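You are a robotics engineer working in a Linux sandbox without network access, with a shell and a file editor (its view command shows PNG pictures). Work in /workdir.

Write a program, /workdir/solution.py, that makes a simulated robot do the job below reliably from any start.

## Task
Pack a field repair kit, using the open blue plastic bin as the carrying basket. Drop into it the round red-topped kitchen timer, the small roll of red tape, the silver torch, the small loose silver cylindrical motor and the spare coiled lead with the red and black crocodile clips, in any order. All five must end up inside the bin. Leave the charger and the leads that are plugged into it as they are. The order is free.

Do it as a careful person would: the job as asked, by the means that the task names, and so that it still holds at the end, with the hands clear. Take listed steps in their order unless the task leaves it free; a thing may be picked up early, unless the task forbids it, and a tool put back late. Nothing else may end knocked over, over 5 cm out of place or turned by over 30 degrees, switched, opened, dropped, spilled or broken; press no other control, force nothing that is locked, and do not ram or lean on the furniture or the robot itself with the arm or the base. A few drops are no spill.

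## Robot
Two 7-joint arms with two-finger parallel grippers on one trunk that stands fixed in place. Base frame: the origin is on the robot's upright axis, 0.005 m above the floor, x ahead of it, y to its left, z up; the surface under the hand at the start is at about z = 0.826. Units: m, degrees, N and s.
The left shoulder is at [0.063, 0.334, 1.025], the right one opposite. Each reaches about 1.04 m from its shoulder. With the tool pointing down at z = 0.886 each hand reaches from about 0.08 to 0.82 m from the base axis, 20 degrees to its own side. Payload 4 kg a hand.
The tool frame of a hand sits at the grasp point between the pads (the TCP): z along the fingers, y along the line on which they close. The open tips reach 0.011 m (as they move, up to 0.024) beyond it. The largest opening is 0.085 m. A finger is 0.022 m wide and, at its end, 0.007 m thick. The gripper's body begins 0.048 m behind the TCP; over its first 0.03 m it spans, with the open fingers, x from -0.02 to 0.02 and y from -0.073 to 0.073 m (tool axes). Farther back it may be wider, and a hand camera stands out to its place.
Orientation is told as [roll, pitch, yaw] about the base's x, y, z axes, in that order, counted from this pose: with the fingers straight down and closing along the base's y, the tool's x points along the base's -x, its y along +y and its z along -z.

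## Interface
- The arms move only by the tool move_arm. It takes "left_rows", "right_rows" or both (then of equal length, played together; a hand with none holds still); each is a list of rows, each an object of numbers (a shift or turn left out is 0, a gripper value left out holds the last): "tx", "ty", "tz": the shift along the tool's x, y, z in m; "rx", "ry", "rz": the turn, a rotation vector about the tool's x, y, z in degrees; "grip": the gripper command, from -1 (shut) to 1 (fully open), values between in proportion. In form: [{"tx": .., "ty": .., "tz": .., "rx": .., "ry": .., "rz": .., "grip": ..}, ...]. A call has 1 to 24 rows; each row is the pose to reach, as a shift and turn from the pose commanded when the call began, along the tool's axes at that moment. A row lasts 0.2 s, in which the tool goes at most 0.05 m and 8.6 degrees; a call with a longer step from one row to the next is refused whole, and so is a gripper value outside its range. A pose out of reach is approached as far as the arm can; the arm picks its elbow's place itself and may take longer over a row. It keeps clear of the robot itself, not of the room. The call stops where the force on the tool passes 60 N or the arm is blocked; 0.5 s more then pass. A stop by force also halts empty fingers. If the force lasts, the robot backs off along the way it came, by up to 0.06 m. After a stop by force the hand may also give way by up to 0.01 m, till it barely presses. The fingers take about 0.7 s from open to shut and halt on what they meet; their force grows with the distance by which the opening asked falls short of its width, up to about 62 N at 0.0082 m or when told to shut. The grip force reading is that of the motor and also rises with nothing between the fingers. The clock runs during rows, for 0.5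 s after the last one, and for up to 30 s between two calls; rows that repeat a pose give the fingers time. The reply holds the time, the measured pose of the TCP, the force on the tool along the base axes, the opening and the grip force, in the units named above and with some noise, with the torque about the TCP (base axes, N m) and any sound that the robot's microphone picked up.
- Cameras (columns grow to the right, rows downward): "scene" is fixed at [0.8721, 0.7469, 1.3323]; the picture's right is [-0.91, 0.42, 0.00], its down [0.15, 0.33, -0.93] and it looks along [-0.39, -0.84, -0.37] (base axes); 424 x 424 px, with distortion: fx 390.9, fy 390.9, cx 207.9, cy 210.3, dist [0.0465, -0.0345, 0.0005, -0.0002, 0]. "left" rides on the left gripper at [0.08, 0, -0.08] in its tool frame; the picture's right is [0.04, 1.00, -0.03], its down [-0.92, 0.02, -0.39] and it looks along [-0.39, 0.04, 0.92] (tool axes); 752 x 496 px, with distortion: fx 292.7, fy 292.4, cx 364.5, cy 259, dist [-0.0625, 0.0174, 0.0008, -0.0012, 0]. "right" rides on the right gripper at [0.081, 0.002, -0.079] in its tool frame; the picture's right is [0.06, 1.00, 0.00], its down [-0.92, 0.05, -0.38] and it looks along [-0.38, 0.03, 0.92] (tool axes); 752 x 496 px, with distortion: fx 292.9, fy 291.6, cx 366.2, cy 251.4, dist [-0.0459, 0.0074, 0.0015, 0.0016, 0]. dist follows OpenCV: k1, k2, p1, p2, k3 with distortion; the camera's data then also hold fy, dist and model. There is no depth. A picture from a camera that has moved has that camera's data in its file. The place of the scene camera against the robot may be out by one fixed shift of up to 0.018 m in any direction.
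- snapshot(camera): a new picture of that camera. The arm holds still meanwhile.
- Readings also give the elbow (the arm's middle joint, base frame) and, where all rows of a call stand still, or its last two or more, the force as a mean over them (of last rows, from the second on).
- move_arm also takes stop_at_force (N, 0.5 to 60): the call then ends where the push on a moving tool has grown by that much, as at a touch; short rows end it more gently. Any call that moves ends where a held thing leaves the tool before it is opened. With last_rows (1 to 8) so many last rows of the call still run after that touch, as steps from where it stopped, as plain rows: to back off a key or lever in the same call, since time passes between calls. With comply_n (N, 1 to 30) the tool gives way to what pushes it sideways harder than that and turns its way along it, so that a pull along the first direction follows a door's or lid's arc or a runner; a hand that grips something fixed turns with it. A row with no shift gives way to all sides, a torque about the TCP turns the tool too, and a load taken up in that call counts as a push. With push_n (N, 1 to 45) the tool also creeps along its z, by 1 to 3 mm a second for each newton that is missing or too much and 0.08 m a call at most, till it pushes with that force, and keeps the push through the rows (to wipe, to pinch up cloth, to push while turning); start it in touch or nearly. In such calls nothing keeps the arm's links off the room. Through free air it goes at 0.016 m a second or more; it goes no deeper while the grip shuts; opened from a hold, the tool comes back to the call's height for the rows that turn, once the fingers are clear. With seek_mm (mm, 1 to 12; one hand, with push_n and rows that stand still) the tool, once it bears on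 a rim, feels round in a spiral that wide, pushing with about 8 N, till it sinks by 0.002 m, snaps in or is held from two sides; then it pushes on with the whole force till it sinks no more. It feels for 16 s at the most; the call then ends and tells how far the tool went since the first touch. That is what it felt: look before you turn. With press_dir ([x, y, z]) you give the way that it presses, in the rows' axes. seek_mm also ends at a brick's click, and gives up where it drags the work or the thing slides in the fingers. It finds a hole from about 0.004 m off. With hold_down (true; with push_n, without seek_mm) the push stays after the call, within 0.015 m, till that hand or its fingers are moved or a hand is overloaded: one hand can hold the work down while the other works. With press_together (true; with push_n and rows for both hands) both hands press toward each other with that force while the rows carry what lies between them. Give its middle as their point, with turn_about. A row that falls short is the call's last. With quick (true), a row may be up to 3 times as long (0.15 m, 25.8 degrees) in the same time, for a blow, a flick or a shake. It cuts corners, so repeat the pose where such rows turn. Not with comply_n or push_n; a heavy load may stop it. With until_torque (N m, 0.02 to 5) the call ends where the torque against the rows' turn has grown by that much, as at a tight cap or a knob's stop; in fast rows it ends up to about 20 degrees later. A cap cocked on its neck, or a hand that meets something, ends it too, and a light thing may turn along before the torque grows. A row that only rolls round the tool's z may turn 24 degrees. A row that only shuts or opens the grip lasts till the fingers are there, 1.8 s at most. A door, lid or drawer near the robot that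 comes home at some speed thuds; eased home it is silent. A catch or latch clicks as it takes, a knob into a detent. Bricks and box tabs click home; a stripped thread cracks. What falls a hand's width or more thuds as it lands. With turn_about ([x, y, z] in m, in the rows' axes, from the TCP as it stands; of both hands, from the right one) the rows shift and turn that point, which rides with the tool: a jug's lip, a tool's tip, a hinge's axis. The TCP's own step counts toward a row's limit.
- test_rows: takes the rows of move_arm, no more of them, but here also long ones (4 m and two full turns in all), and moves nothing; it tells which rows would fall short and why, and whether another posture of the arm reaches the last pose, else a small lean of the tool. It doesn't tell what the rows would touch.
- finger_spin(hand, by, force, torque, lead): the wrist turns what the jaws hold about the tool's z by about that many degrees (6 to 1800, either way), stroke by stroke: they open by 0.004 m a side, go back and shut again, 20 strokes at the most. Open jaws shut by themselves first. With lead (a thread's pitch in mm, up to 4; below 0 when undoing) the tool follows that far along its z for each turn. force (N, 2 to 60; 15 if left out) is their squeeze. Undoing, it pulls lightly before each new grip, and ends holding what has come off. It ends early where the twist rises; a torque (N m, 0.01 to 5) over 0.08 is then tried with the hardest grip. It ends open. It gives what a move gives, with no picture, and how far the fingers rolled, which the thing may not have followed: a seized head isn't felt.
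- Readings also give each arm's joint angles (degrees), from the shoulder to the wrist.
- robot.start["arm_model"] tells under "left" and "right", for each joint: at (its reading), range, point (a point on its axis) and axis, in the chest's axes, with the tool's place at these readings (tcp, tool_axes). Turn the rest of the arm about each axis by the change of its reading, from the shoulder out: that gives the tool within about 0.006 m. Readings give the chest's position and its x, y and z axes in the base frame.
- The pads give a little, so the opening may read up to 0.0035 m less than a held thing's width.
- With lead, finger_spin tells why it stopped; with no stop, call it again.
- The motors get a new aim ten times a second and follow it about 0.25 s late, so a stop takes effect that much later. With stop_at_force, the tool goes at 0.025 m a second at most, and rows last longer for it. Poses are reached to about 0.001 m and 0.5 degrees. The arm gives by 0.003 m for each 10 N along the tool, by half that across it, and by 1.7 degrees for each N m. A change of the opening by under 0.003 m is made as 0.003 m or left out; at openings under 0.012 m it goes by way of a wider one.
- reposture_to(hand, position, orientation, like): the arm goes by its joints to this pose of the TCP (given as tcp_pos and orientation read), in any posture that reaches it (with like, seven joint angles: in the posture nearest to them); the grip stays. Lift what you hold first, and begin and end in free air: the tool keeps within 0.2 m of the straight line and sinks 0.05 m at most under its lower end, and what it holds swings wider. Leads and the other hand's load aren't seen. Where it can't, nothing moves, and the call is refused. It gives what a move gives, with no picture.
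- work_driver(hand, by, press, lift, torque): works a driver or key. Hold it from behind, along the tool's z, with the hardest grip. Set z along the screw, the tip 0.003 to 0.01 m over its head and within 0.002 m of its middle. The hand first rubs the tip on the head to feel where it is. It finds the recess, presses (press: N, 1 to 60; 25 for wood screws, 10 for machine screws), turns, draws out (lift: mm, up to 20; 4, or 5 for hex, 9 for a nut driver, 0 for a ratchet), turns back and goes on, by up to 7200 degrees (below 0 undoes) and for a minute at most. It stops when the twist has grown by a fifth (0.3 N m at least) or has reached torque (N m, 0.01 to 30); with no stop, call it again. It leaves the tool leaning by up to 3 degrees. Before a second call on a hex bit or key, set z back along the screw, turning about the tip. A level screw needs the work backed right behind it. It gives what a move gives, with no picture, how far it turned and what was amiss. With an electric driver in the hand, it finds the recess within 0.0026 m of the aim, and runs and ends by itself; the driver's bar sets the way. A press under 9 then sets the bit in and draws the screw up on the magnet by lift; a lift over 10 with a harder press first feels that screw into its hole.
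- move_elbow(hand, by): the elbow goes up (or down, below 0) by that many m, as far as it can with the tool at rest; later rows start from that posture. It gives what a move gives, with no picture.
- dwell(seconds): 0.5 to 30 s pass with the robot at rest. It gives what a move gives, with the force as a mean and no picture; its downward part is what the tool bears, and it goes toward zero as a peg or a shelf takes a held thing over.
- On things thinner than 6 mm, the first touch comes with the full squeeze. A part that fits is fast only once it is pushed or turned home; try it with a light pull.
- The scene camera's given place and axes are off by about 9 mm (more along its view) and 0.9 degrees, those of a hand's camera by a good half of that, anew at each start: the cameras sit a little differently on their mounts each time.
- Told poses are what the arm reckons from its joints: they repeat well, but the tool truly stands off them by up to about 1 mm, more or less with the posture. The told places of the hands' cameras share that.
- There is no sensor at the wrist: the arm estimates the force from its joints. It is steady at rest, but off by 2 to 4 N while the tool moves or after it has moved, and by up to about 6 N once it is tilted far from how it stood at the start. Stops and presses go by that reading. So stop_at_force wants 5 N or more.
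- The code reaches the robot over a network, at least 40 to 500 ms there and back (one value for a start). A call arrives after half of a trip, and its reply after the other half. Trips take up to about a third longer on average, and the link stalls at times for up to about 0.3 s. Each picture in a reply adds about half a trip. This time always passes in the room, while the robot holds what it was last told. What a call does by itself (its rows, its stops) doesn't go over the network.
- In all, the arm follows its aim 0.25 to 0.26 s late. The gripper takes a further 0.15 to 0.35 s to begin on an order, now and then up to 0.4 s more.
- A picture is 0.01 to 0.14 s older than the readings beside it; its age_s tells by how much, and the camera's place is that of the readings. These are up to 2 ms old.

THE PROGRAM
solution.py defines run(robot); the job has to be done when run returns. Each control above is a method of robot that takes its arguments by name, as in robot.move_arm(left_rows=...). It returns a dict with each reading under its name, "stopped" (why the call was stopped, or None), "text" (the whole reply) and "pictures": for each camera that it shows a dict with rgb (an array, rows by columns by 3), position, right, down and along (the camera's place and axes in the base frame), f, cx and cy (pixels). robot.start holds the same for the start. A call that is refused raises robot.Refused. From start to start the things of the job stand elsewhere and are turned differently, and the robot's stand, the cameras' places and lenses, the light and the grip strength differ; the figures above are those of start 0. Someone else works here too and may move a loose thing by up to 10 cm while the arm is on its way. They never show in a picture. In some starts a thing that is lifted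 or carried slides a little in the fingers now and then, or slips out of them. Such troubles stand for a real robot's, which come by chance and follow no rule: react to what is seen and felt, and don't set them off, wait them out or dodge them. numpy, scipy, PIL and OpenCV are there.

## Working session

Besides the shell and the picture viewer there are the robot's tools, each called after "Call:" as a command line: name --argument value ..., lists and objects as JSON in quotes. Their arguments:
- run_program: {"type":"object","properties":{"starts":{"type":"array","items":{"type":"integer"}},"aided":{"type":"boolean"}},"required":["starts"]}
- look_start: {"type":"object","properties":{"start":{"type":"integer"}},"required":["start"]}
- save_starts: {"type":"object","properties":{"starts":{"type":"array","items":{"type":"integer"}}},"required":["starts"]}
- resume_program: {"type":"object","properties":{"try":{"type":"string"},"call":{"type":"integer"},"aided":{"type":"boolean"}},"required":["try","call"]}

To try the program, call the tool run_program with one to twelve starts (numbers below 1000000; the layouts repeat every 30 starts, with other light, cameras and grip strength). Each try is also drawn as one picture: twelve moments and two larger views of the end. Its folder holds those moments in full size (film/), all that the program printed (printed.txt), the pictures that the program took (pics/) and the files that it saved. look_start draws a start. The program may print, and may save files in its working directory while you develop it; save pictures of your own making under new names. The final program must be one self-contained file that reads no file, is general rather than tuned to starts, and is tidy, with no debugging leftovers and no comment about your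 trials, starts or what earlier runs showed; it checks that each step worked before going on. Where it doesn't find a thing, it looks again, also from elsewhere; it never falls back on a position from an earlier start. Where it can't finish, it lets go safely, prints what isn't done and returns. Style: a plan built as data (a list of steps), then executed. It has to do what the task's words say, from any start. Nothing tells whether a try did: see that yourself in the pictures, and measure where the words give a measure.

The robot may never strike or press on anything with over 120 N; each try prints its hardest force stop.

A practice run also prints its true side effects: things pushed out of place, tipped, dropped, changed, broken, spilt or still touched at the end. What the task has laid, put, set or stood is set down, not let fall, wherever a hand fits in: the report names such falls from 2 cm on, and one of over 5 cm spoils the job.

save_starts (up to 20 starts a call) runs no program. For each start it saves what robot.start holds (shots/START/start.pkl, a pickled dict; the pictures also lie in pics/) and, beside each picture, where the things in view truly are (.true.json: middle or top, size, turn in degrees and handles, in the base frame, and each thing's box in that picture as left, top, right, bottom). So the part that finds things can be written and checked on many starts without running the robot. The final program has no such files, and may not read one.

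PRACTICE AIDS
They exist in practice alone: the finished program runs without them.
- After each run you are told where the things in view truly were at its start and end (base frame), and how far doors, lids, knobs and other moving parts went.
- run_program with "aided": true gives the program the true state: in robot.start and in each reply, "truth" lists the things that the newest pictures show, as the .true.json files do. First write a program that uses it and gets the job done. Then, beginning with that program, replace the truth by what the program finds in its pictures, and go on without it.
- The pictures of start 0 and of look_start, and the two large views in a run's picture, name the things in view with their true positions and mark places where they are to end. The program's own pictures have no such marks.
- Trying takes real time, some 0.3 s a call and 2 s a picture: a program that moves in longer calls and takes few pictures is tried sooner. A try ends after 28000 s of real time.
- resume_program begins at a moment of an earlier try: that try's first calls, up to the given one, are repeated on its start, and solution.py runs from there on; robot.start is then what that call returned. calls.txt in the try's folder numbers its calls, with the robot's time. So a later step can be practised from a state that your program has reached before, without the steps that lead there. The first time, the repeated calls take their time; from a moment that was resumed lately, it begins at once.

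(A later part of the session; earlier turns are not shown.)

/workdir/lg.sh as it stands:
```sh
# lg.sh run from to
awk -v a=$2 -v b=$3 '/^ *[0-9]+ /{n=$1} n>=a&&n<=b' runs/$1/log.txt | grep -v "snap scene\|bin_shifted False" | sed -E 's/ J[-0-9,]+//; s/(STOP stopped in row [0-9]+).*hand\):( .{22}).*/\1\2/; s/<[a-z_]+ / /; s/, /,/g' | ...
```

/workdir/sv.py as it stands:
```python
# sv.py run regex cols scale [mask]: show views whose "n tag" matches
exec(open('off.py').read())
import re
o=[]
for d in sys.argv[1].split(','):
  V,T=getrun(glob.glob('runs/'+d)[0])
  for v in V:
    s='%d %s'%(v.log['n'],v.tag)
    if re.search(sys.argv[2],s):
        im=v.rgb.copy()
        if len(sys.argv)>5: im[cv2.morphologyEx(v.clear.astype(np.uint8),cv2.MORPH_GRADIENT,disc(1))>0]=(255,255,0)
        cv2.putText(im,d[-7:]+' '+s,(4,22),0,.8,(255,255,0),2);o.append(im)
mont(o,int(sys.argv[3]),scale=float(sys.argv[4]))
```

```bash
cd /workdir; sed -n '377,700p' runs/016_start36/log.txt | grep -v "snap scene\|bin_shifted False\|sweep<\|plan_grasp left\|free_hand" | sed -E 's/(STOP stopped in row [0-9]+).*hand\):( .{22}).*/\1\2/; s/<[a-z_]+ / /; s/, /,/g; s/ g[0-9]+ F/ /' | cut -c1-140 | head -120
```

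```text
    # INJECT slip lead 11 19
215 move right lead:travel<deliver J-6,29,-45,81,7,56,20 t438 p[0.539,-0.041,1.046] o0.0627 [-0.8,-1.8,0.5] 
        ~ crocodile clip lead [0.635,-0.049,0.875] yaw9.0 tilt41
216 move right lead:travel<deliver J-6,28,-45,77,6,62,20 t440 p[0.539,-0.041,1.076] o0.0627 [-1.1,-0.7,-1.9] 
217 move right lead:travel<deliver J-6,28,-45,77,6,62,20 t442 p[0.539,-0.041,1.076] o0.0000 [-1.1,-0.6,-1.9] 
218 move right lead:settle J-6,28,-45,77,6,62,20 t443 p[0.539,-0.041,1.076] o0.0000 [-1.1,-0.7,-1.8] 
223 move right lead:travel<look_at J-12,-3,-43,95,-3,73,4 t452 p[0.353,-0.119,1.128] o0.0851 [-0.2,-1.4,-0.3] 
224 snap right lead:look_at<measure_bin<confirm
    # find_bin ([0.401,-0.085,0.862] a-2.9 0.244 0.159 0.128)
    # find_contents 3459
    # plan_grasp right ([0.544,-0.038,0.889] h51 t10 l12) w0.037 o0.059 c181.8
226 move right lead:park<travel J-39,-1,3,82,-5,85,22 t459 p[0.36,-0.561,1.194] o0.0851 [-0.9,-0.8,-0.2] 
227 move left lead:travel<look_at J52,23,20,76,-10,67,7 t464 p[0.483,-0.019,1.061] o0.0851 [2.5,0.4,-0.6] 
228 move left lead:travel<look_at J52,23,20,77,-10,67,7 t465 p[0.482,-0.02,1.062] o0.0851 [2.1,0.4,-1.2] 
229 snap left lead:look_at<examine<search
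    # sightings lead ([0.635,-0.048] a153 s1.01 f0.62) ([0.635,-0.053] a152 s0.97 f0.52) ([0.719,0.086] a-89 s0.94 f0.26)
    # strays lead ([0.676,0.067] a103 s1.00 f0.88) ([0.636,-0.054] a153 s1.00 f0.87)
    # plan_grasp right ([0.677,0.06,0.954] h103 t30 l-6) w0.017 o0.039 c4.1
230 move left lead:travel<look_at J36,34,24,72,-17,62,11 t469 p[0.622,0.091,0.989] o0.0851 [2.5,-0.7,0.9] 
231 snap left lead:look_at<examine<search
    # sightings lead ([0.636,-0.051] a158 s1.18 f0.68) ([0.636,-0.057] a154 s1.20 f0.56) ([0.832,0.208] a159 s0.83 f0.43)
    # strays lead ([0.635,-0.05] a153 s1.00 f0.87) ([0.741,0.033] a90 s1.00 f0.83) ([0.806,0.203] a135 s1.00 f0.83)
    # plan_grasp right ([0.633,-0.049,0.886] h-27 t10 l0) w0.035 o0.057 c0.2
232 move left lead:travel<look_at J45,36,23,63,-15,68,9 t474 p[0.586,-0.018,1.021] o0.0851 [2.8,-1.9,-0.3] 
233 snap left lead:look_at<examine<search
    # sightings lead ([0.633,-0.048] a154 s1.04 f0.68) ([0.634,-0.053] a153 s1.02 f0.57) ([0.727,0.053] a-29 s0.97 f0.36)
    # strays lead ([0.636,-0.054] a153 s1.00 f0.88) ([0.738,0.04] a130 s1.00 f0.81)
    # plan_grasp right ([0.634,-0.053,0.886] h-27 t10 l0) w0.035 o0.057 c0.2
234 move left lead:park<travel J23,-4,60,83,0,84,17 t481 p[0.36,0.561,1.194] o0.0851 [5.4,-0.3,1.0] 
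235 move left lead:park<travel J23,-5,59,84,0,84,16 t482 p[0.36,0.56,1.193] o0.0851 [5.7,-0.4,0.0] 
236 move right lead:travel<look_at J9,31,-28,74,18,64,-12 t487 p[0.584,-0.079,1.021] o0.0851 [-2.0,-1.7,0.7] 
237 snap right lead:look_at<examine<search
    # sightings lead ([0.633,-0.049] a153 s1.01 f0.63) ([0.633,-0.053] a152 s1.00 f0.52)
    # strays lead ([0.637,-0.052] a158 s1.00 f0.87)
    # plan_grasp right ([0.635,-0.052,0.886] h-22 t10 l0) w0.035 o0.057 c0.1
    # plan_grasp right ([0.635,-0.052,0.886] h-22 t10 l0) w0.035 o0.057 c0.1
238 move right lead:approach<pick J9,31,-28,74,18,64,-12 t490 p[0.584,-0.079,1.021] o0.0573 [-2.0,-1.8,0.6] 
239 move right lead:travel<approach J23,46,-12,61,18,67,-59 t493 p[0.635,-0.051,0.916] o0.0573 [-2.1,-1.2,0.2] 
240 snap right lead:check_place<approach<pick
    # still_there True 0.87 0.83 seen 1.00 bench 0.17
241 move right lead:approach<pick J24,48,-11,63,18,63,-61 t495 p[0.635,-0.052,0.887] o0.0573 [-2.2,-1.6,1.3] 
242 snap right lead:check_place<approach<pick
    # still_there True 0.87 0.83 seen 1.00 bench 0.17
243 move right lead:pick J24,48,-11,63,18,63,-61 t498 p[0.635,-0.052,0.888] o0.0144 [-2.3,-1.4,2.6] 
        ~ crocodile clip lead [0.634,-0.051,0.879] yaw-26.0 tilt93
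        ~ spare flywheel motor [0.545,-0.12,0.87] yaw153.0 tilt8
        ~ crocodile clip lead [0.636,-0.047,0.876] yaw-44.0 tilt109
        ~ crocodile clip lead [0.643,-0.033,0.87] yaw-70.0 tilt176
    # plan_grasp right ([0.635,-0.052,0.885] h-22 t10 l0) w0.035 o0.057 c5.1
248 move right lead:travel<look_at J9,31,-28,73,18,64,-13 t506 p[0.584,-0.077,1.022] o0.0851 [-0.9,-1.4,0.5] 
249 snap right lead:look_at<examine<search
    # sightings lead ([0.643,-0.034] a152 s1.05 f0.77) ([0.648,-0.032] a152 s1.03 f0.62)
    # strays lead ([0.645,-0.038] a144 s1.00 f0.90)
    # plan_grasp right ([0.671,-0.047,0.885] h-38 t10 l0) w0.022 o0.044 c8.2
250 move right lead:park<travel J-39,0,2,82,-5,84,22 t513 p[0.361,-0.561,1.192] o0.0851 [-2.1,-1.6,-1.1] 
251 move left lead:travel<look_at J43,36,23,63,-16,69,10 t519 p[0.596,-0.001,1.022] o0.0851 [1.4,-0.3,0.1] 
252 move left lead:travel<look_at J43,35,23,63,-16,69,10 t520 p[0.594,-0.003,1.025] o0.0851 [2.5,-0.8,0.7] 
253 snap left lead:look_at<examine<search
    # sightings lead ([0.644,-0.034] a152 s1.07 f0.80) ([0.65,-0.031] a154 s1.09 f0.67) ([0.726,0.052] a-29 s0.97 f0.35)
    # strays lead ([0.645,-0.036] a143 s1.00 f0.89) ([0.741,0.034] a96 s1.00 f0.81)
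    # plan_grasp right ([0.673,-0.047,0.884] h-38 t10 l0) w0.023 o0.045 c8.2
254 move left lead:approach<pick J43,36,23,62,-16,70,10 t524 p[0.594,-0.003,1.025] o0.0451 [2.2,-1.4,1.1] 
255 move left lead:travel<approach J36,57,19,39,-18,74,13 t527 p[0.673,-0.047,0.917] o0.0451 [2.5,1.3,-0.5] 
256 snap left lead:check_place<approach<pick
    # still_there True 0.80 0.74 seen 1.00 bench 0.10
257 move left lead:approach<pick J37,58,20,43,-20,71,15 t530 p[0.672,-0.047,0.886] o0.0451 [3.8,-1.3,3.2] 
258 snap left lead:check_place<approach<pick
    # still_there True 0.80 0.67 seen 0.69 bench 0.04
259 move left lead:pick J37,58,20,43,-20,71,15 t532 p[0.672,-0.048,0.889] o0.0203 [3.6,-1.9,6.2] 
260 move left lead:pick J37,57,20,40,-19,74,14 t534 p[0.672,-0.046,0.91] o0.0203 [2.1,-1.4,-0.6] 
        ~ crocodile clip lead [0.644,-0.033,0.891] yaw-69.0 tilt178
    # plan_release ([0.342,-0.13,0.944] h-83 t10 l-16)
262 move left lead:travel<deliver J50,32,6,66,-22,84,38 t541 p[0.343,-0.129,1.044] o0.0195 [1.7,0.2,-1.0] 
        ~ crocodile clip lead [0.328,-0.1,1.029] yaw-111.0 tilt150
264 move left lead:deliver J50,36,4,78,-22,69,43 t547 p[0.342,-0.13,0.944] o0.0195 [0.9,1.0,-1.9] 
        ~ crocodile clip lead [0.327,-0.101,0.929] yaw-111.0 tilt149
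        ~ crocodile clip lead [0.331,-0.079,0.888] yaw-81.0 tilt137
270 move left lead:travel<look_at J61,12,14,79,-3,74,3 t556 p[0.364,-0.039,1.128] o0.0851 [1.1,0.3,-1.1] 
271 snap left lead:look_at<measure_bin<confirm
    # find_bin ([0.4,-0.085,0.862] a-3.0 0.244 0.159 0.128)
    # find_contents 3695
    # plan_grasp right ([0.589,-0.044,0.89] h-9 t-15 l0) w0.023 o0.045 c2.9
273 move left motor:park<travel J44,-12,70,83,10,85,7 t563 p[0.36,0.56,1.195] o0.0851 [2.5,-1.8,-1.3] 
274 move left motor:park<travel J44,-12,70,84,9,84,7 t564 p[0.361,0.56,1.193] o0.0851 [2.6,-2.8,-1.0] 
275 move right motor:travel<look_at J4,48,-31,48,8,87,91 t569 p[0.613,-0.095,0.989] o0.0851 [-1.4,-1.4,-0.3] 
276 snap right motor:look_at<examine<search
    # sightings motor ([0.541,-0.117] a158 s1.02 f0.84)
    # plan_grasp right ([0.547,-0.117,0.894] h158 t20 l12) w0.022 o0.044 c173.5
277 move right motor:travel<look_at J12,12,-13,90,3,63,-2 t574 p[0.488,-0.142,1.07] o0.0851 [-1.3,-0.5,-0.5] 
278 snap right motor:look_at<examine<search
    # sightings motor ([0.54,-0.119] a155 s0.99 f0.80)
    # plan_grasp right ([0.546,-0.119,0.894] h155 t20 l12) w0.022 o0.044 c175.1
    # plan_grasp right ([0.546,-0.119,0.894] h155 t20 l12) w0.022 o0.044 c174.2
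279 move right motor:approach<pick J12,12,-13,90,3,63,-2 t578 p[0.488,-0.142,1.07] o0.0445 [-1.3,-0.7,-0.5] 
280 move right motor:travel<approach J16,53,-10,44,1,104,128 t584 p[0.546,-0.119,0.95] o0.0445 [-1.7,-1.6,0.7] 
281 move right motor:travel<approach J15,54,-11,48,1,99,128 t585 p[0.546,-0.119,0.919] o0.0445 [-1.6,-1.6,0.7] 
282 snap right motor:check_place<approach<pick
    # still_there True 0.80 0.74 seen 1.00 bench 0.07
283 move right motor:approach<pick J15,55,-11,51,1,95,128 t588 p[0.546,-0.119,0.894] o0.0445 [-0.9,-1.7,1.7] 
284 snap right motor:check_place<approach<pick
    # still_there True 0.80 0.66 seen 1.00 bench 0.07
285 move right motor:pick J15,55,-11,51,1,95,128 t590 p[0.547,-0.119,0.894] o0.0248 [0.5,-0.8,0.1] 
286 move right motor:pick J15,54,-11,48,1,99,128 t592 p[0.547,-0.119,0.919] o0.0248 [-2.4,-1.5,0.5] 
        ~ spare flywheel motor [0.543,-0.122,0.895] yaw150.0 tilt7
    # plan_release ([0.44,-0.079,0.93] h17 t0 l8)
288 move right motor:travel<deliver J16,52,-12,32,1,117,126 t596 p[0.546,-0.119,1.033] o0.0248 [-1.2,-1.6,0.1] 
        ~ spare flywheel motor [0.543,-0.122,1.008] yaw150.0 tilt7
    # INJECT slip motor 14 27
290 move right motor:settle J16,52,-12,32,1,117,126 t598 p[0.546,-0.119,1.032] o0.0248 [-1.1,-1.8,0.1] 
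    # plan_release ([0.44,-0.079,0.93] h17 t0 l8)
292 move right motor:travel<deliver J16,52,-12,31,1,118,126 t601 p[0.546,-0.119,1.035] o0.0248 [-1.3,-2.3,-1.3] 
293 move right motor:settle J16,52,-12,31,1,118,126 t602 p[0.546,-0.119,1.035] o0.0248 [-1.3,-2.3,-1.3] 
    # plan_release ([0.44,-0.079,0.93] h17 t0 l8)
295 move right motor:travel<deliver J16,51,-12,32,1,117,126 t606 p[0.545,-0.12,1.039] o0.0248 [-1.0,-1.5,0.4] 
        ~ spare flywheel motor [0.542,-0.123,1.015] yaw150.0 tilt8
296 move right motor:settle J16,51,-12,32,1,117,126 t608 p[0.545,-0.12,1.039] o0.0248 [-0.8,-1.5,0.4] 
    # plan_release ([0.44,-0.079,0.93] h17 t0 l8)
298 move right motor:travel<deliver J15,51,-16,32,4,117,125 t611 p[0.546,-0.12,1.044] o0.0248 [-3.0,-0.5,-0.1] 
        ~ spare flywheel motor [0.543,-0.123,1.02] yaw150.0 tilt8
299 move right motor:settle J15,51,-16,32,4,117,125 t613 p[0.546,-0.12,1.044] o0.0248 [-2.4,-1.2,-0.4] 
```

```bash
cd /workdir; sed -n '560,900p' runs/016_start36/log.txt | grep  "strays lead (\|review.*examine\|snap.*examine\|lead:pick\|~" | sed -E 's/(STOP stopped in row [0-9]+).*hand\):( .{22}).*/\1\2/; s/<[a-z_]+ / /; s/, /,/g; s/ g[0-9]+ F/ /' | cut -c1-140 | head -24; python sv.py 016_start36 '(237|3[4-6].) lead.*examine' 3 0.6
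```

```text
356 snap right torch:look_at<examine<search
359 snap left torch:look_at<examine<search
361 snap left torch:look_at<examine<search
    # strays lead ([1.027,0.011] a79 s1.00 f0.83) ([1.065,0.269] a90 s1.00 f0.83) ([0.744,0.032] a104 s1.00 f0.83)
364 snap left lead:look_at<examine<search
    # strays lead ([0.754,-0.062] a131 s1.00 f0.88) ([0.748,0.026] a72 s1.00 f0.83) ([0.677,0.077] a90 s1.00 f0.83)
366 snap left lead:look_at<examine<search
    # strays lead ([0.754,-0.062] a146 s1.00 f0.88) ([0.888,0.052] a158 s1.00 f0.88) ([0.745,0.033] a104 s1.00 f0.84)
369 snap left lead:look_at<examine<search
    # strays lead ([0.888,0.053] a162 s1.00 f0.87) ([0.749,0.026] a90 s1.00 f0.83) ([0.888,0.109] a170 s1.00 f0.81)
371 snap left lead:look_at<examine<search
    # strays lead ([0.977,-0.14] a0 s1.00 f0.84) ([1.024,0.0] a70 s1.00 f0.81) ([0.742,0.043] a90 s1.00 f0.81)
376 snap right lead:look_at<examine<search
    # strays lead ([0.886,-0.486] a43 s1.00 f0.86) ([1.048,-0.525] a3 s1.00 f0.84) ([0.744,0.033] a104 s1.00 f0.84)
422 snap right lead:look_at<examine<search
426 snap left lead:look_at<examine<search
    # strays lead ([0.756,-0.064] a126 s1.00 f0.88) ([0.677,0.076] a90 s1.00 f0.83)
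428 snap left lead:look_at<examine<search
    # strays lead ([0.752,-0.06] a156 s1.00 f0.89) ([0.888,0.053] a158 s1.00 f0.88) ([0.748,0.024] a82 s1.00 f0.84)
433 snap right lead:look_at<examine<search
    # strays lead ([0.75,0.026] a81 s1.00 f0.81)
435 snap right lead:look_at<examine<search
    # strays lead ([0.738,-0.169] a0 s1.00 f0.83) ([0.749,0.028] a79 s1.00 f0.81) ([0.677,0.074] a90 s1.00 f0.81)
440 snap left lead:look_at<examine<search
```

View /tmp/m.png

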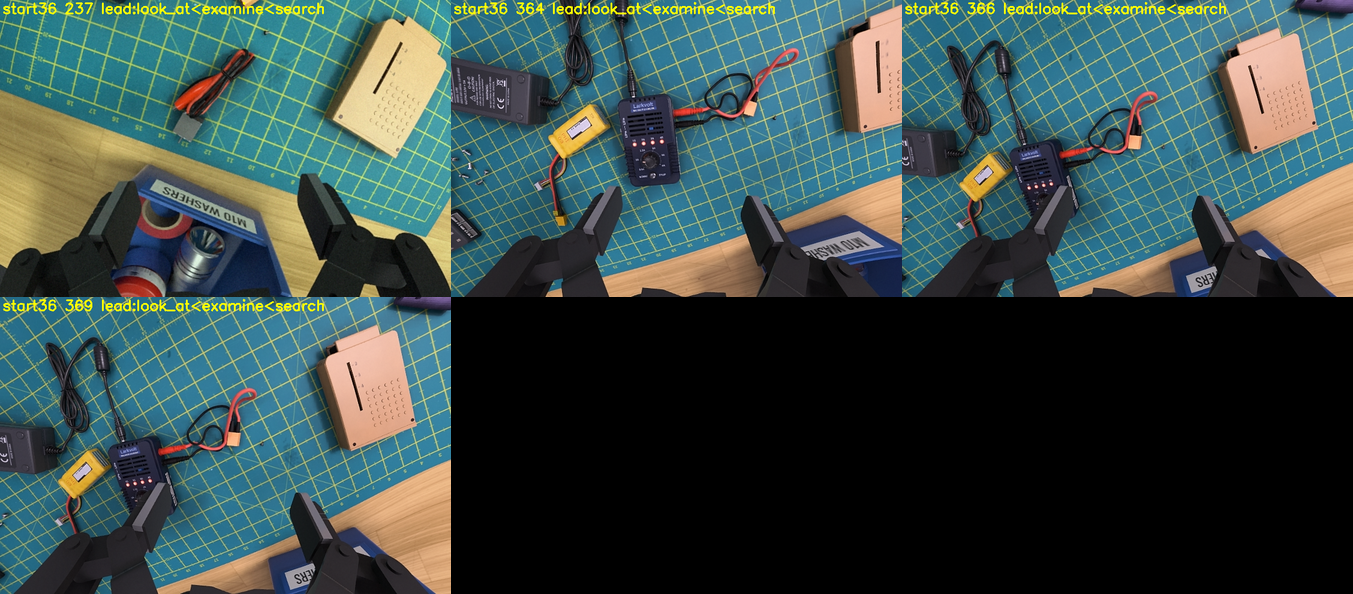

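```bash
cd /workdir; ls; wc -l src/*; cat src/a_geometry.py
```

```text
dv.py
ed.py
ev.py
explore_lib.py
fin.py
lg.sh
mk.sh
mont.py
off.py
pics
runs
shots
solution.py
src
start0
sv.py
t1.py
t10.py
t11.py
t12.py
t13.py
t14.py
t15.py
t2.py
t3.py
t4.py
t5.py
t6.py
t7.py
t8.py
t9.py
tab.py
  315 src/a_geometry.py
  452 src/b_vision.py
  101 src/c_scene.py
  132 src/d_arm.py
  144 src/e_plan.py
  353 src/f_job.py
   34 src/x_collect.py
   65 src/x_log.py
   23 src/y_stress.py
 1619 total
"""Packs the timer, the tape, the torch, the motor and the clip lead into the blue bin.

The hands' cameras survey the bench and are calibrated on its top. Each thing is then
measured from close by, gripped, lowered into a free part of the bin and checked there.
Lengths are in metres and angles in degrees, in the robot's base frame.
"""
import itertools
from dataclasses import dataclass, field, replace
from functools import cache, cached_property

import cv2
import numpy as np
from scipy import ndimage, optimize
from scipy.spatial.transform import Rotation

UP = np.array([0.0, 0.0, 1.0])
TOOL_DOWN = np.diag([-1.0, 1.0, -1.0])
FULL_OPENING = 0.085
CLEARANCE = 0.025           # kept over obstacles on the way
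RELEASE_PLAY = 0.012        # by which the fingers open to let go
CAMERA_LEAN = 24.0          # tilt of the tool at which its camera looks about straight down


# ---------------------------------------------------------------- geometry

def wrap(angle, period=360.0):
    return (angle + period / 2) % period - period / 2


def direction(angle):
    return np.array([np.cos(np.radians(angle)), np.sin(np.radians(angle)), 0.0])


def bearing(vector):
    return float(np.degrees(np.arctan2(vector[1], vector[0])))


def about_z(angle):
    return np.column_stack([direction(angle), direction(angle + 90), UP])


def apart(a, b):
    """Distance in the plane of the bench."""
    return float(np.hypot(a[0] - b[0], a[1] - b[1]))


def at_height(point, z):
    return np.array([point[0], point[1], z])


@dataclass
class Pose:
    """A tool pose. The camera is on the side `heading`; `tilt` swings the tips that way, `lean` to its left."""
    point: np.ndarray
    heading: float
    tilt: float = 0.0
    lean: float = 0.0

    @classmethod
    def of(cls, point, axes):
        angles = Rotation.from_matrix(axes * [1, -1, -1]).as_euler("ZXY", degrees=True)
        return cls(np.array(point, float), angles[0], -angles[2], angles[1])

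    @property
    def axes(self):
        ahead, right = direction(self.heading), direction(self.heading - 90)
        tilt, lean = np.radians([self.tilt, self.lean])
        up, right = np.cos(lean) * UP + np.sin(lean) * right, np.cos(lean) * right - np.sin(lean) * UP
        return np.column_stack([np.cos(tilt) * ahead + np.sin(tilt) * up, right,
                                np.sin(tilt) * ahead - np.cos(tilt) * up])

    def moved(self, shift):
        return replace(self, point=self.point + shift)

    def at_height(self, z):
        return replace(self, point=at_height(self.point, z))

    def carry(self, points):
        return np.asarray(points) @ self.axes.T + self.point


def tip_reach(opening):
    """How far the finger tips stand beyond the TCP; they swing forward as they shut."""
    return 0.024 - 0.013 * (opening / FULL_OPENING) ** 2.4


def bar(start, end, half_x, half_thick, step):
    """Points on a bar between two (y, z) places of the tool frame."""
    start, end = np.array(start), np.array(end)
    length = np.linalg.norm(end - start)
    along = (end - start) / length
    spans = [np.linspace(low, high, int(np.ceil((high - low) / step)) + 1)
             for low, high in ((-half_x, half_x), (0, length), (-half_thick, half_thick))]
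    x, s, t = np.meshgrid(*spans, indexing="ij")
    skin = np.ones(x.shape, bool)
    skin[1:-1, 1:-1, 1:-1] = False
    yz = start + s[skin][:, None] * along + t[skin][:, None] * [-along[1], along[0]]
    return np.column_stack([x[skin], yz])


def hand_parts(opening, step=0.008):
    """The hand's outline at an opening, as named point sets in the tool frame."""
    half, tip, shut = opening / 2, tip_reach(opening), 1 - opening / FULL_OPENING
    knuckle = (0.062 - 0.007 * shut ** 2, -0.081 + 0.024 * shut)
    parts = []
    for side in ([1, 1, 1], [1, -1, 1]):
        parts += [("pad", side * bar((half + 0.0035, tip), (half + 0.0035, tip - 0.037), 0.011, 0.0035, step / 2)),
                  ("finger", side * bar((half + 0.01, tip - 0.006), (half + 0.01, tip - 0.04), 0.011, 0.003, step)),
                  ("link", side * bar((half + 0.024, tip - 0.04), knuckle, 0.0175, 0.0065, step)),
                  ("link", side * bar((knuckle[0], knuckle[1] + 0.004), (knuckle[0], knuckle[1] - 0.006),
                                      0.0175, 0.0065, step)),
                  ("link", side * bar((half + 0.008, tip - 0.037), (0.013, -0.072), 0.02, 0.006, step))]
    turn, z = np.meshgrid(np.linspace(0, 2 * np.pi, 24, endpoint=False), np.arange(-0.09, -0.33, -1.5 * step))
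    return parts + [
        ("palm", bar((0, -0.046), (0, -0.09), 0.024, 0.028, step)),
        ("wrist", np.column_stack([0.039 * np.cos(turn).ravel(), 0.039 * np.sin(turn).ravel(), z.ravel()])),
        ("box", bar((0, -0.073), (0, -0.112), 0.016, 0.017, step) + [-0.051, 0, 0]),
        ("camera", bar((0, -0.072), (0, -0.112), 0.021, 0.019, step) + [0.086, 0, 0]),
        ("camera", bar((0, -0.135), (0, -0.168), 0.018, 0.047, step) + [0.055, 0, 0])]


# ---------------------------------------------------------------- pictures

@dataclass
class Grid:
    """A square-celled patch of a level plane; rows run along x and columns along y."""
    centre: np.ndarray
    half: tuple
    cell: float

    @property
    def shape(self):
        return tuple(2 * int(round(h / self.cell)) + 1 for h in self.half)

    def place(self, row, column):
        return np.stack([self.centre[0] + (np.asarray(row) - self.shape[0] // 2) * self.cell,
                         self.centre[1] + (np.asarray(column) - self.shape[1] // 2) * self.cell], -1)

    def index(self, points):
        return (np.asarray(points)[..., :2] - self.centre[:2]) / self.cell + np.array(self.shape) // 2

    def points(self, z):
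        xy = self.place(*np.indices(self.shape))
        return np.dstack([xy, np.full(self.shape, z)])


class View:
    """One picture. `mount` is its camera's correction: a shift and a turn."""

    def __init__(self, picture, mount, hand_outline=()):
        self.rgb = np.ascontiguousarray(picture["rgb"], np.uint8)
        self.told_place = np.array(picture["position"], float)
        self.told_axes = np.column_stack([picture[k] for k in ("right", "down", "along")])
        self.lens = np.array([[picture["f"], 0, picture["cx"]],
                              [0, picture.get("fy", picture["f"]), picture["cy"]], [0, 0, 1]])
        self.dist = np.array(picture.get("dist", np.zeros(5)), float)
        self.mount = mount
        rows, columns = self.rgb.shape[:2]
        corners = np.array([[0, 0], [columns, 0], [0, rows], [columns, rows]])
        self.widest = 1.1 * (self.undistort(corners) ** 2).sum(1).max()
        self.hand_outline = hand_outline
        self.mask_hand()

    def mask_hand(self):
        self.clear = ~self.silhouette(self.hand_outline, grow=10 if self.mount.any() else 30)

    @cached_property
    def colours(self):
        return colour_maps(self)

    @property
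    def place(self):
        return self.told_place + self.told_axes @ self.mount[:3]

    @property
    def axes(self):
        return self.told_axes @ cv2.Rodrigues(self.mount[3:])[0]

    def undistort(self, pixels):
        pixels = np.asarray(pixels, float).reshape(-1, 1, 2)
        stop = (cv2.TERM_CRITERIA_COUNT, 30, 0)
        return cv2.undistortPointsIter(pixels, self.lens, self.dist, None, None, stop).reshape(-1, 2)

    def project(self, points):
        """Pixels of points; those outside the lens's field come out far off the picture."""
        local = (np.asarray(points) - self.place) @ self.axes
        depth = np.maximum(local[..., 2], 1e-4)
        x, y = local[..., 0] / depth, local[..., 1] / depth
        k1, k2, p1, p2, k3 = self.dist
        r2 = x * x + y * y
        gain = 1 + r2 * (k1 + r2 * (k2 + r2 * k3))
        u = self.lens[0, 0] * (x * gain + 2 * p1 * x * y + p2 * (r2 + 2 * x * x)) + self.lens[0, 2]
        v = self.lens[1, 1] * (y * gain + 2 * p2 * x * y + p1 * (r2 + 2 * y * y)) + self.lens[1, 2]
        return np.where((r2 < self.widest)[..., None], np.stack([u, v], -1), -1e4)

    def rays(self, pixels):
        flat = self.undistort(pixels)
        return np.column_stack([flat, np.ones(len(flat))]) @ self.axes.T

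    def on_plane(self, pixels, z):
        rays = self.rays(pixels)
        return self.place + rays * ((z - self.place[2]) / rays[:, 2:])

    def slide(self, point, z):
        """Where the line of sight through a point has the height z."""
        return self.place + (point - self.place) * (z - self.place[2]) / (point[2] - self.place[2])

    def silhouette(self, bodies, grow=0):
        """The pixels that some convex point sets cover."""
        mask = np.zeros(self.rgb.shape[:2], np.uint8)
        for body in bodies:
            pixels = self.project(body)
            pixels = pixels[pixels[:, 0] > -1e3]
            if len(pixels) > 2:
                hull = cv2.convexHull(np.round(pixels).astype(np.int32))
                cv2.fillConvexPoly(mask, hull, 1)
                if grow:
                    cv2.polylines(mask, [hull], True, 1, 2 * grow)
        return mask > 0

    def sample(self, image, points):
        """Values of a picture-sized array at some points in the room, 0 outside the picture."""
        pixels = self.project(points)
        return ndimage.map_coordinates(image, [pixels[..., 1], pixels[..., 0]], np.float32, order=1)

    def top(self, grid, z):
        """The picture laid onto a level plane, and the cells that it shows."""
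        pixels = self.project(grid.points(z)).astype(np.float32)
        return (cv2.remap(self.rgb, pixels, None, cv2.INTER_LINEAR, borderMode=cv2.BORDER_REPLICATE),
                cv2.remap(self.clear.view(np.uint8), pixels, None, cv2.INTER_NEAREST) > 0)


# ---------------------------------------------------------------- bench height and camera mounts

def rough_bench_height(views, heights):
    """The height at which the pictures, laid onto a level plane, agree best."""
    grid = Grid(np.array([0.65, 0.0]), (0.3, 0.5), 0.004)

    def agreement(z):
        layers = []
        for view in views:
            rgb, seen = view.top(grid, z)
            light = np.log(rgb.astype(np.float32) + 10)
            layers.append((cv2.GaussianBlur(light, (0, 0), 1.2) - cv2.GaussianBlur(light, (0, 0), 4),
                           ndimage.binary_erosion(seen, iterations=5)))
        total = weight = 0.0
        for (a, seen_a), (b, seen_b) in itertools.combinations(layers, 2):
            both = seen_a & seen_b
            a, b = np.tanh(a[both] / 0.08), np.tanh(b[both] / 0.08)
            total += (a * b).sum()
            weight += np.sqrt((a * a).sum() * (b * b).sum())
        return total / (weight + 100)

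    return float(max(heights, key=agreement))


def matched_pixels(views, z, search, widest_turn):
    """Patches of the mat found again in other views: (view, pixels, other view, pixels there)."""
    grid, radius = Grid(np.array([0.72, 0.0]), (0.33, 0.6), 0.001), 18
    layers = []
    for view in views:
        rgb, seen = view.top(grid, z)
        light = np.log(rgb[..., 0].astype(np.float32) + rgb[..., 1] + 20)
        detail = cv2.GaussianBlur(light, (0, 0), 1.2) - cv2.GaussianBlur(light, (0, 0), 5)
        span = 2 * (radius + search) + 3
        whole = cv2.erode(seen.view(np.uint8), np.ones((span, span), np.uint8), borderValue=0) > 0
        on_mat = cv2.blur(is_mat(cv2.medianBlur(rgb, 11)).astype(np.float32), (2 * radius + 5,) * 2) > 0.97
        layers.append((detail, whole & on_mat))
    matches = []
    for i, j in itertools.combinations(range(len(views)), 2):
        if np.degrees(Rotation.from_matrix(views[i].axes.T @ views[j].axes).magnitude()) > widest_turn:
            continue
        cells = np.argwhere((layers[i][1] & layers[j][1])[::24, ::24]) * 24
        pairs = []
        for row, column in cells:
            patch, area = (layers[k][0][row - r:row + r + 1, column - r:column + r + 1]
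                           for k, r in ((i, radius), (j, radius + search)))
            score = cv2.matchTemplate(area, patch, cv2.TM_CCOEFF_NORMED)
            r, c = np.unravel_index(score.argmax(), score.shape)
            if score[r, c] > 0.7 and 0 < min(r, c) and max(r, c) < 2 * search:
                pairs.append((row, column, row + r - search + peak_offset(score[r - 1:r + 2, c]),
                              column + c - search + peak_offset(score[r, c - 1:c + 2])))
        if len(pairs) >= 5:
            pairs = np.array(pairs)
            a, b = (np.column_stack([grid.place(*part.T), np.full(len(pairs), z)])
                    for part in (pairs[:, :2], pairs[:, 2:]))
            matches.append((views[i], views[i].project(a), views[j], views[j].project(b)))
    return matches


def peak_offset(three):
    return 0.5 * (three[0] - three[2]) / min(three[0] - 2 * three[1] + three[2], -1e-9)


def calibrate(views, mount, z):
    """Corrects a camera's mount in place so that its views agree on the mat; gives the mat's height and the misfit."""
    spread = np.array([0.004, 0.004, 0.008, 0.008, 0.008, 0.008])
    misfit = np.inf
    for search, widest_turn in ((11, 40), (9, 75), (6, 180), (3, 180)):
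        matches = matched_pixels(views, z, search, widest_turn)
        if not matches:
            break

        def errors(x):
            mount[:] = x[1:] * spread
            gaps = [(a.on_plane(pa, x[0] / 100) - b.on_plane(pb, x[0] / 100))[:, :2].ravel() / 0.0005
                    for a, pa, b, pb in matches]
            return np.concatenate(gaps + [2 * x[1:]])

        fit = optimize.least_squares(errors, np.r_[100 * z, mount / spread], loss="soft_l1", max_nfev=25)
        misfit = 0.0005 * float(np.median(np.abs(errors(fit.x))))
        z = fit.x[0] / 100
    return z, misfit
```

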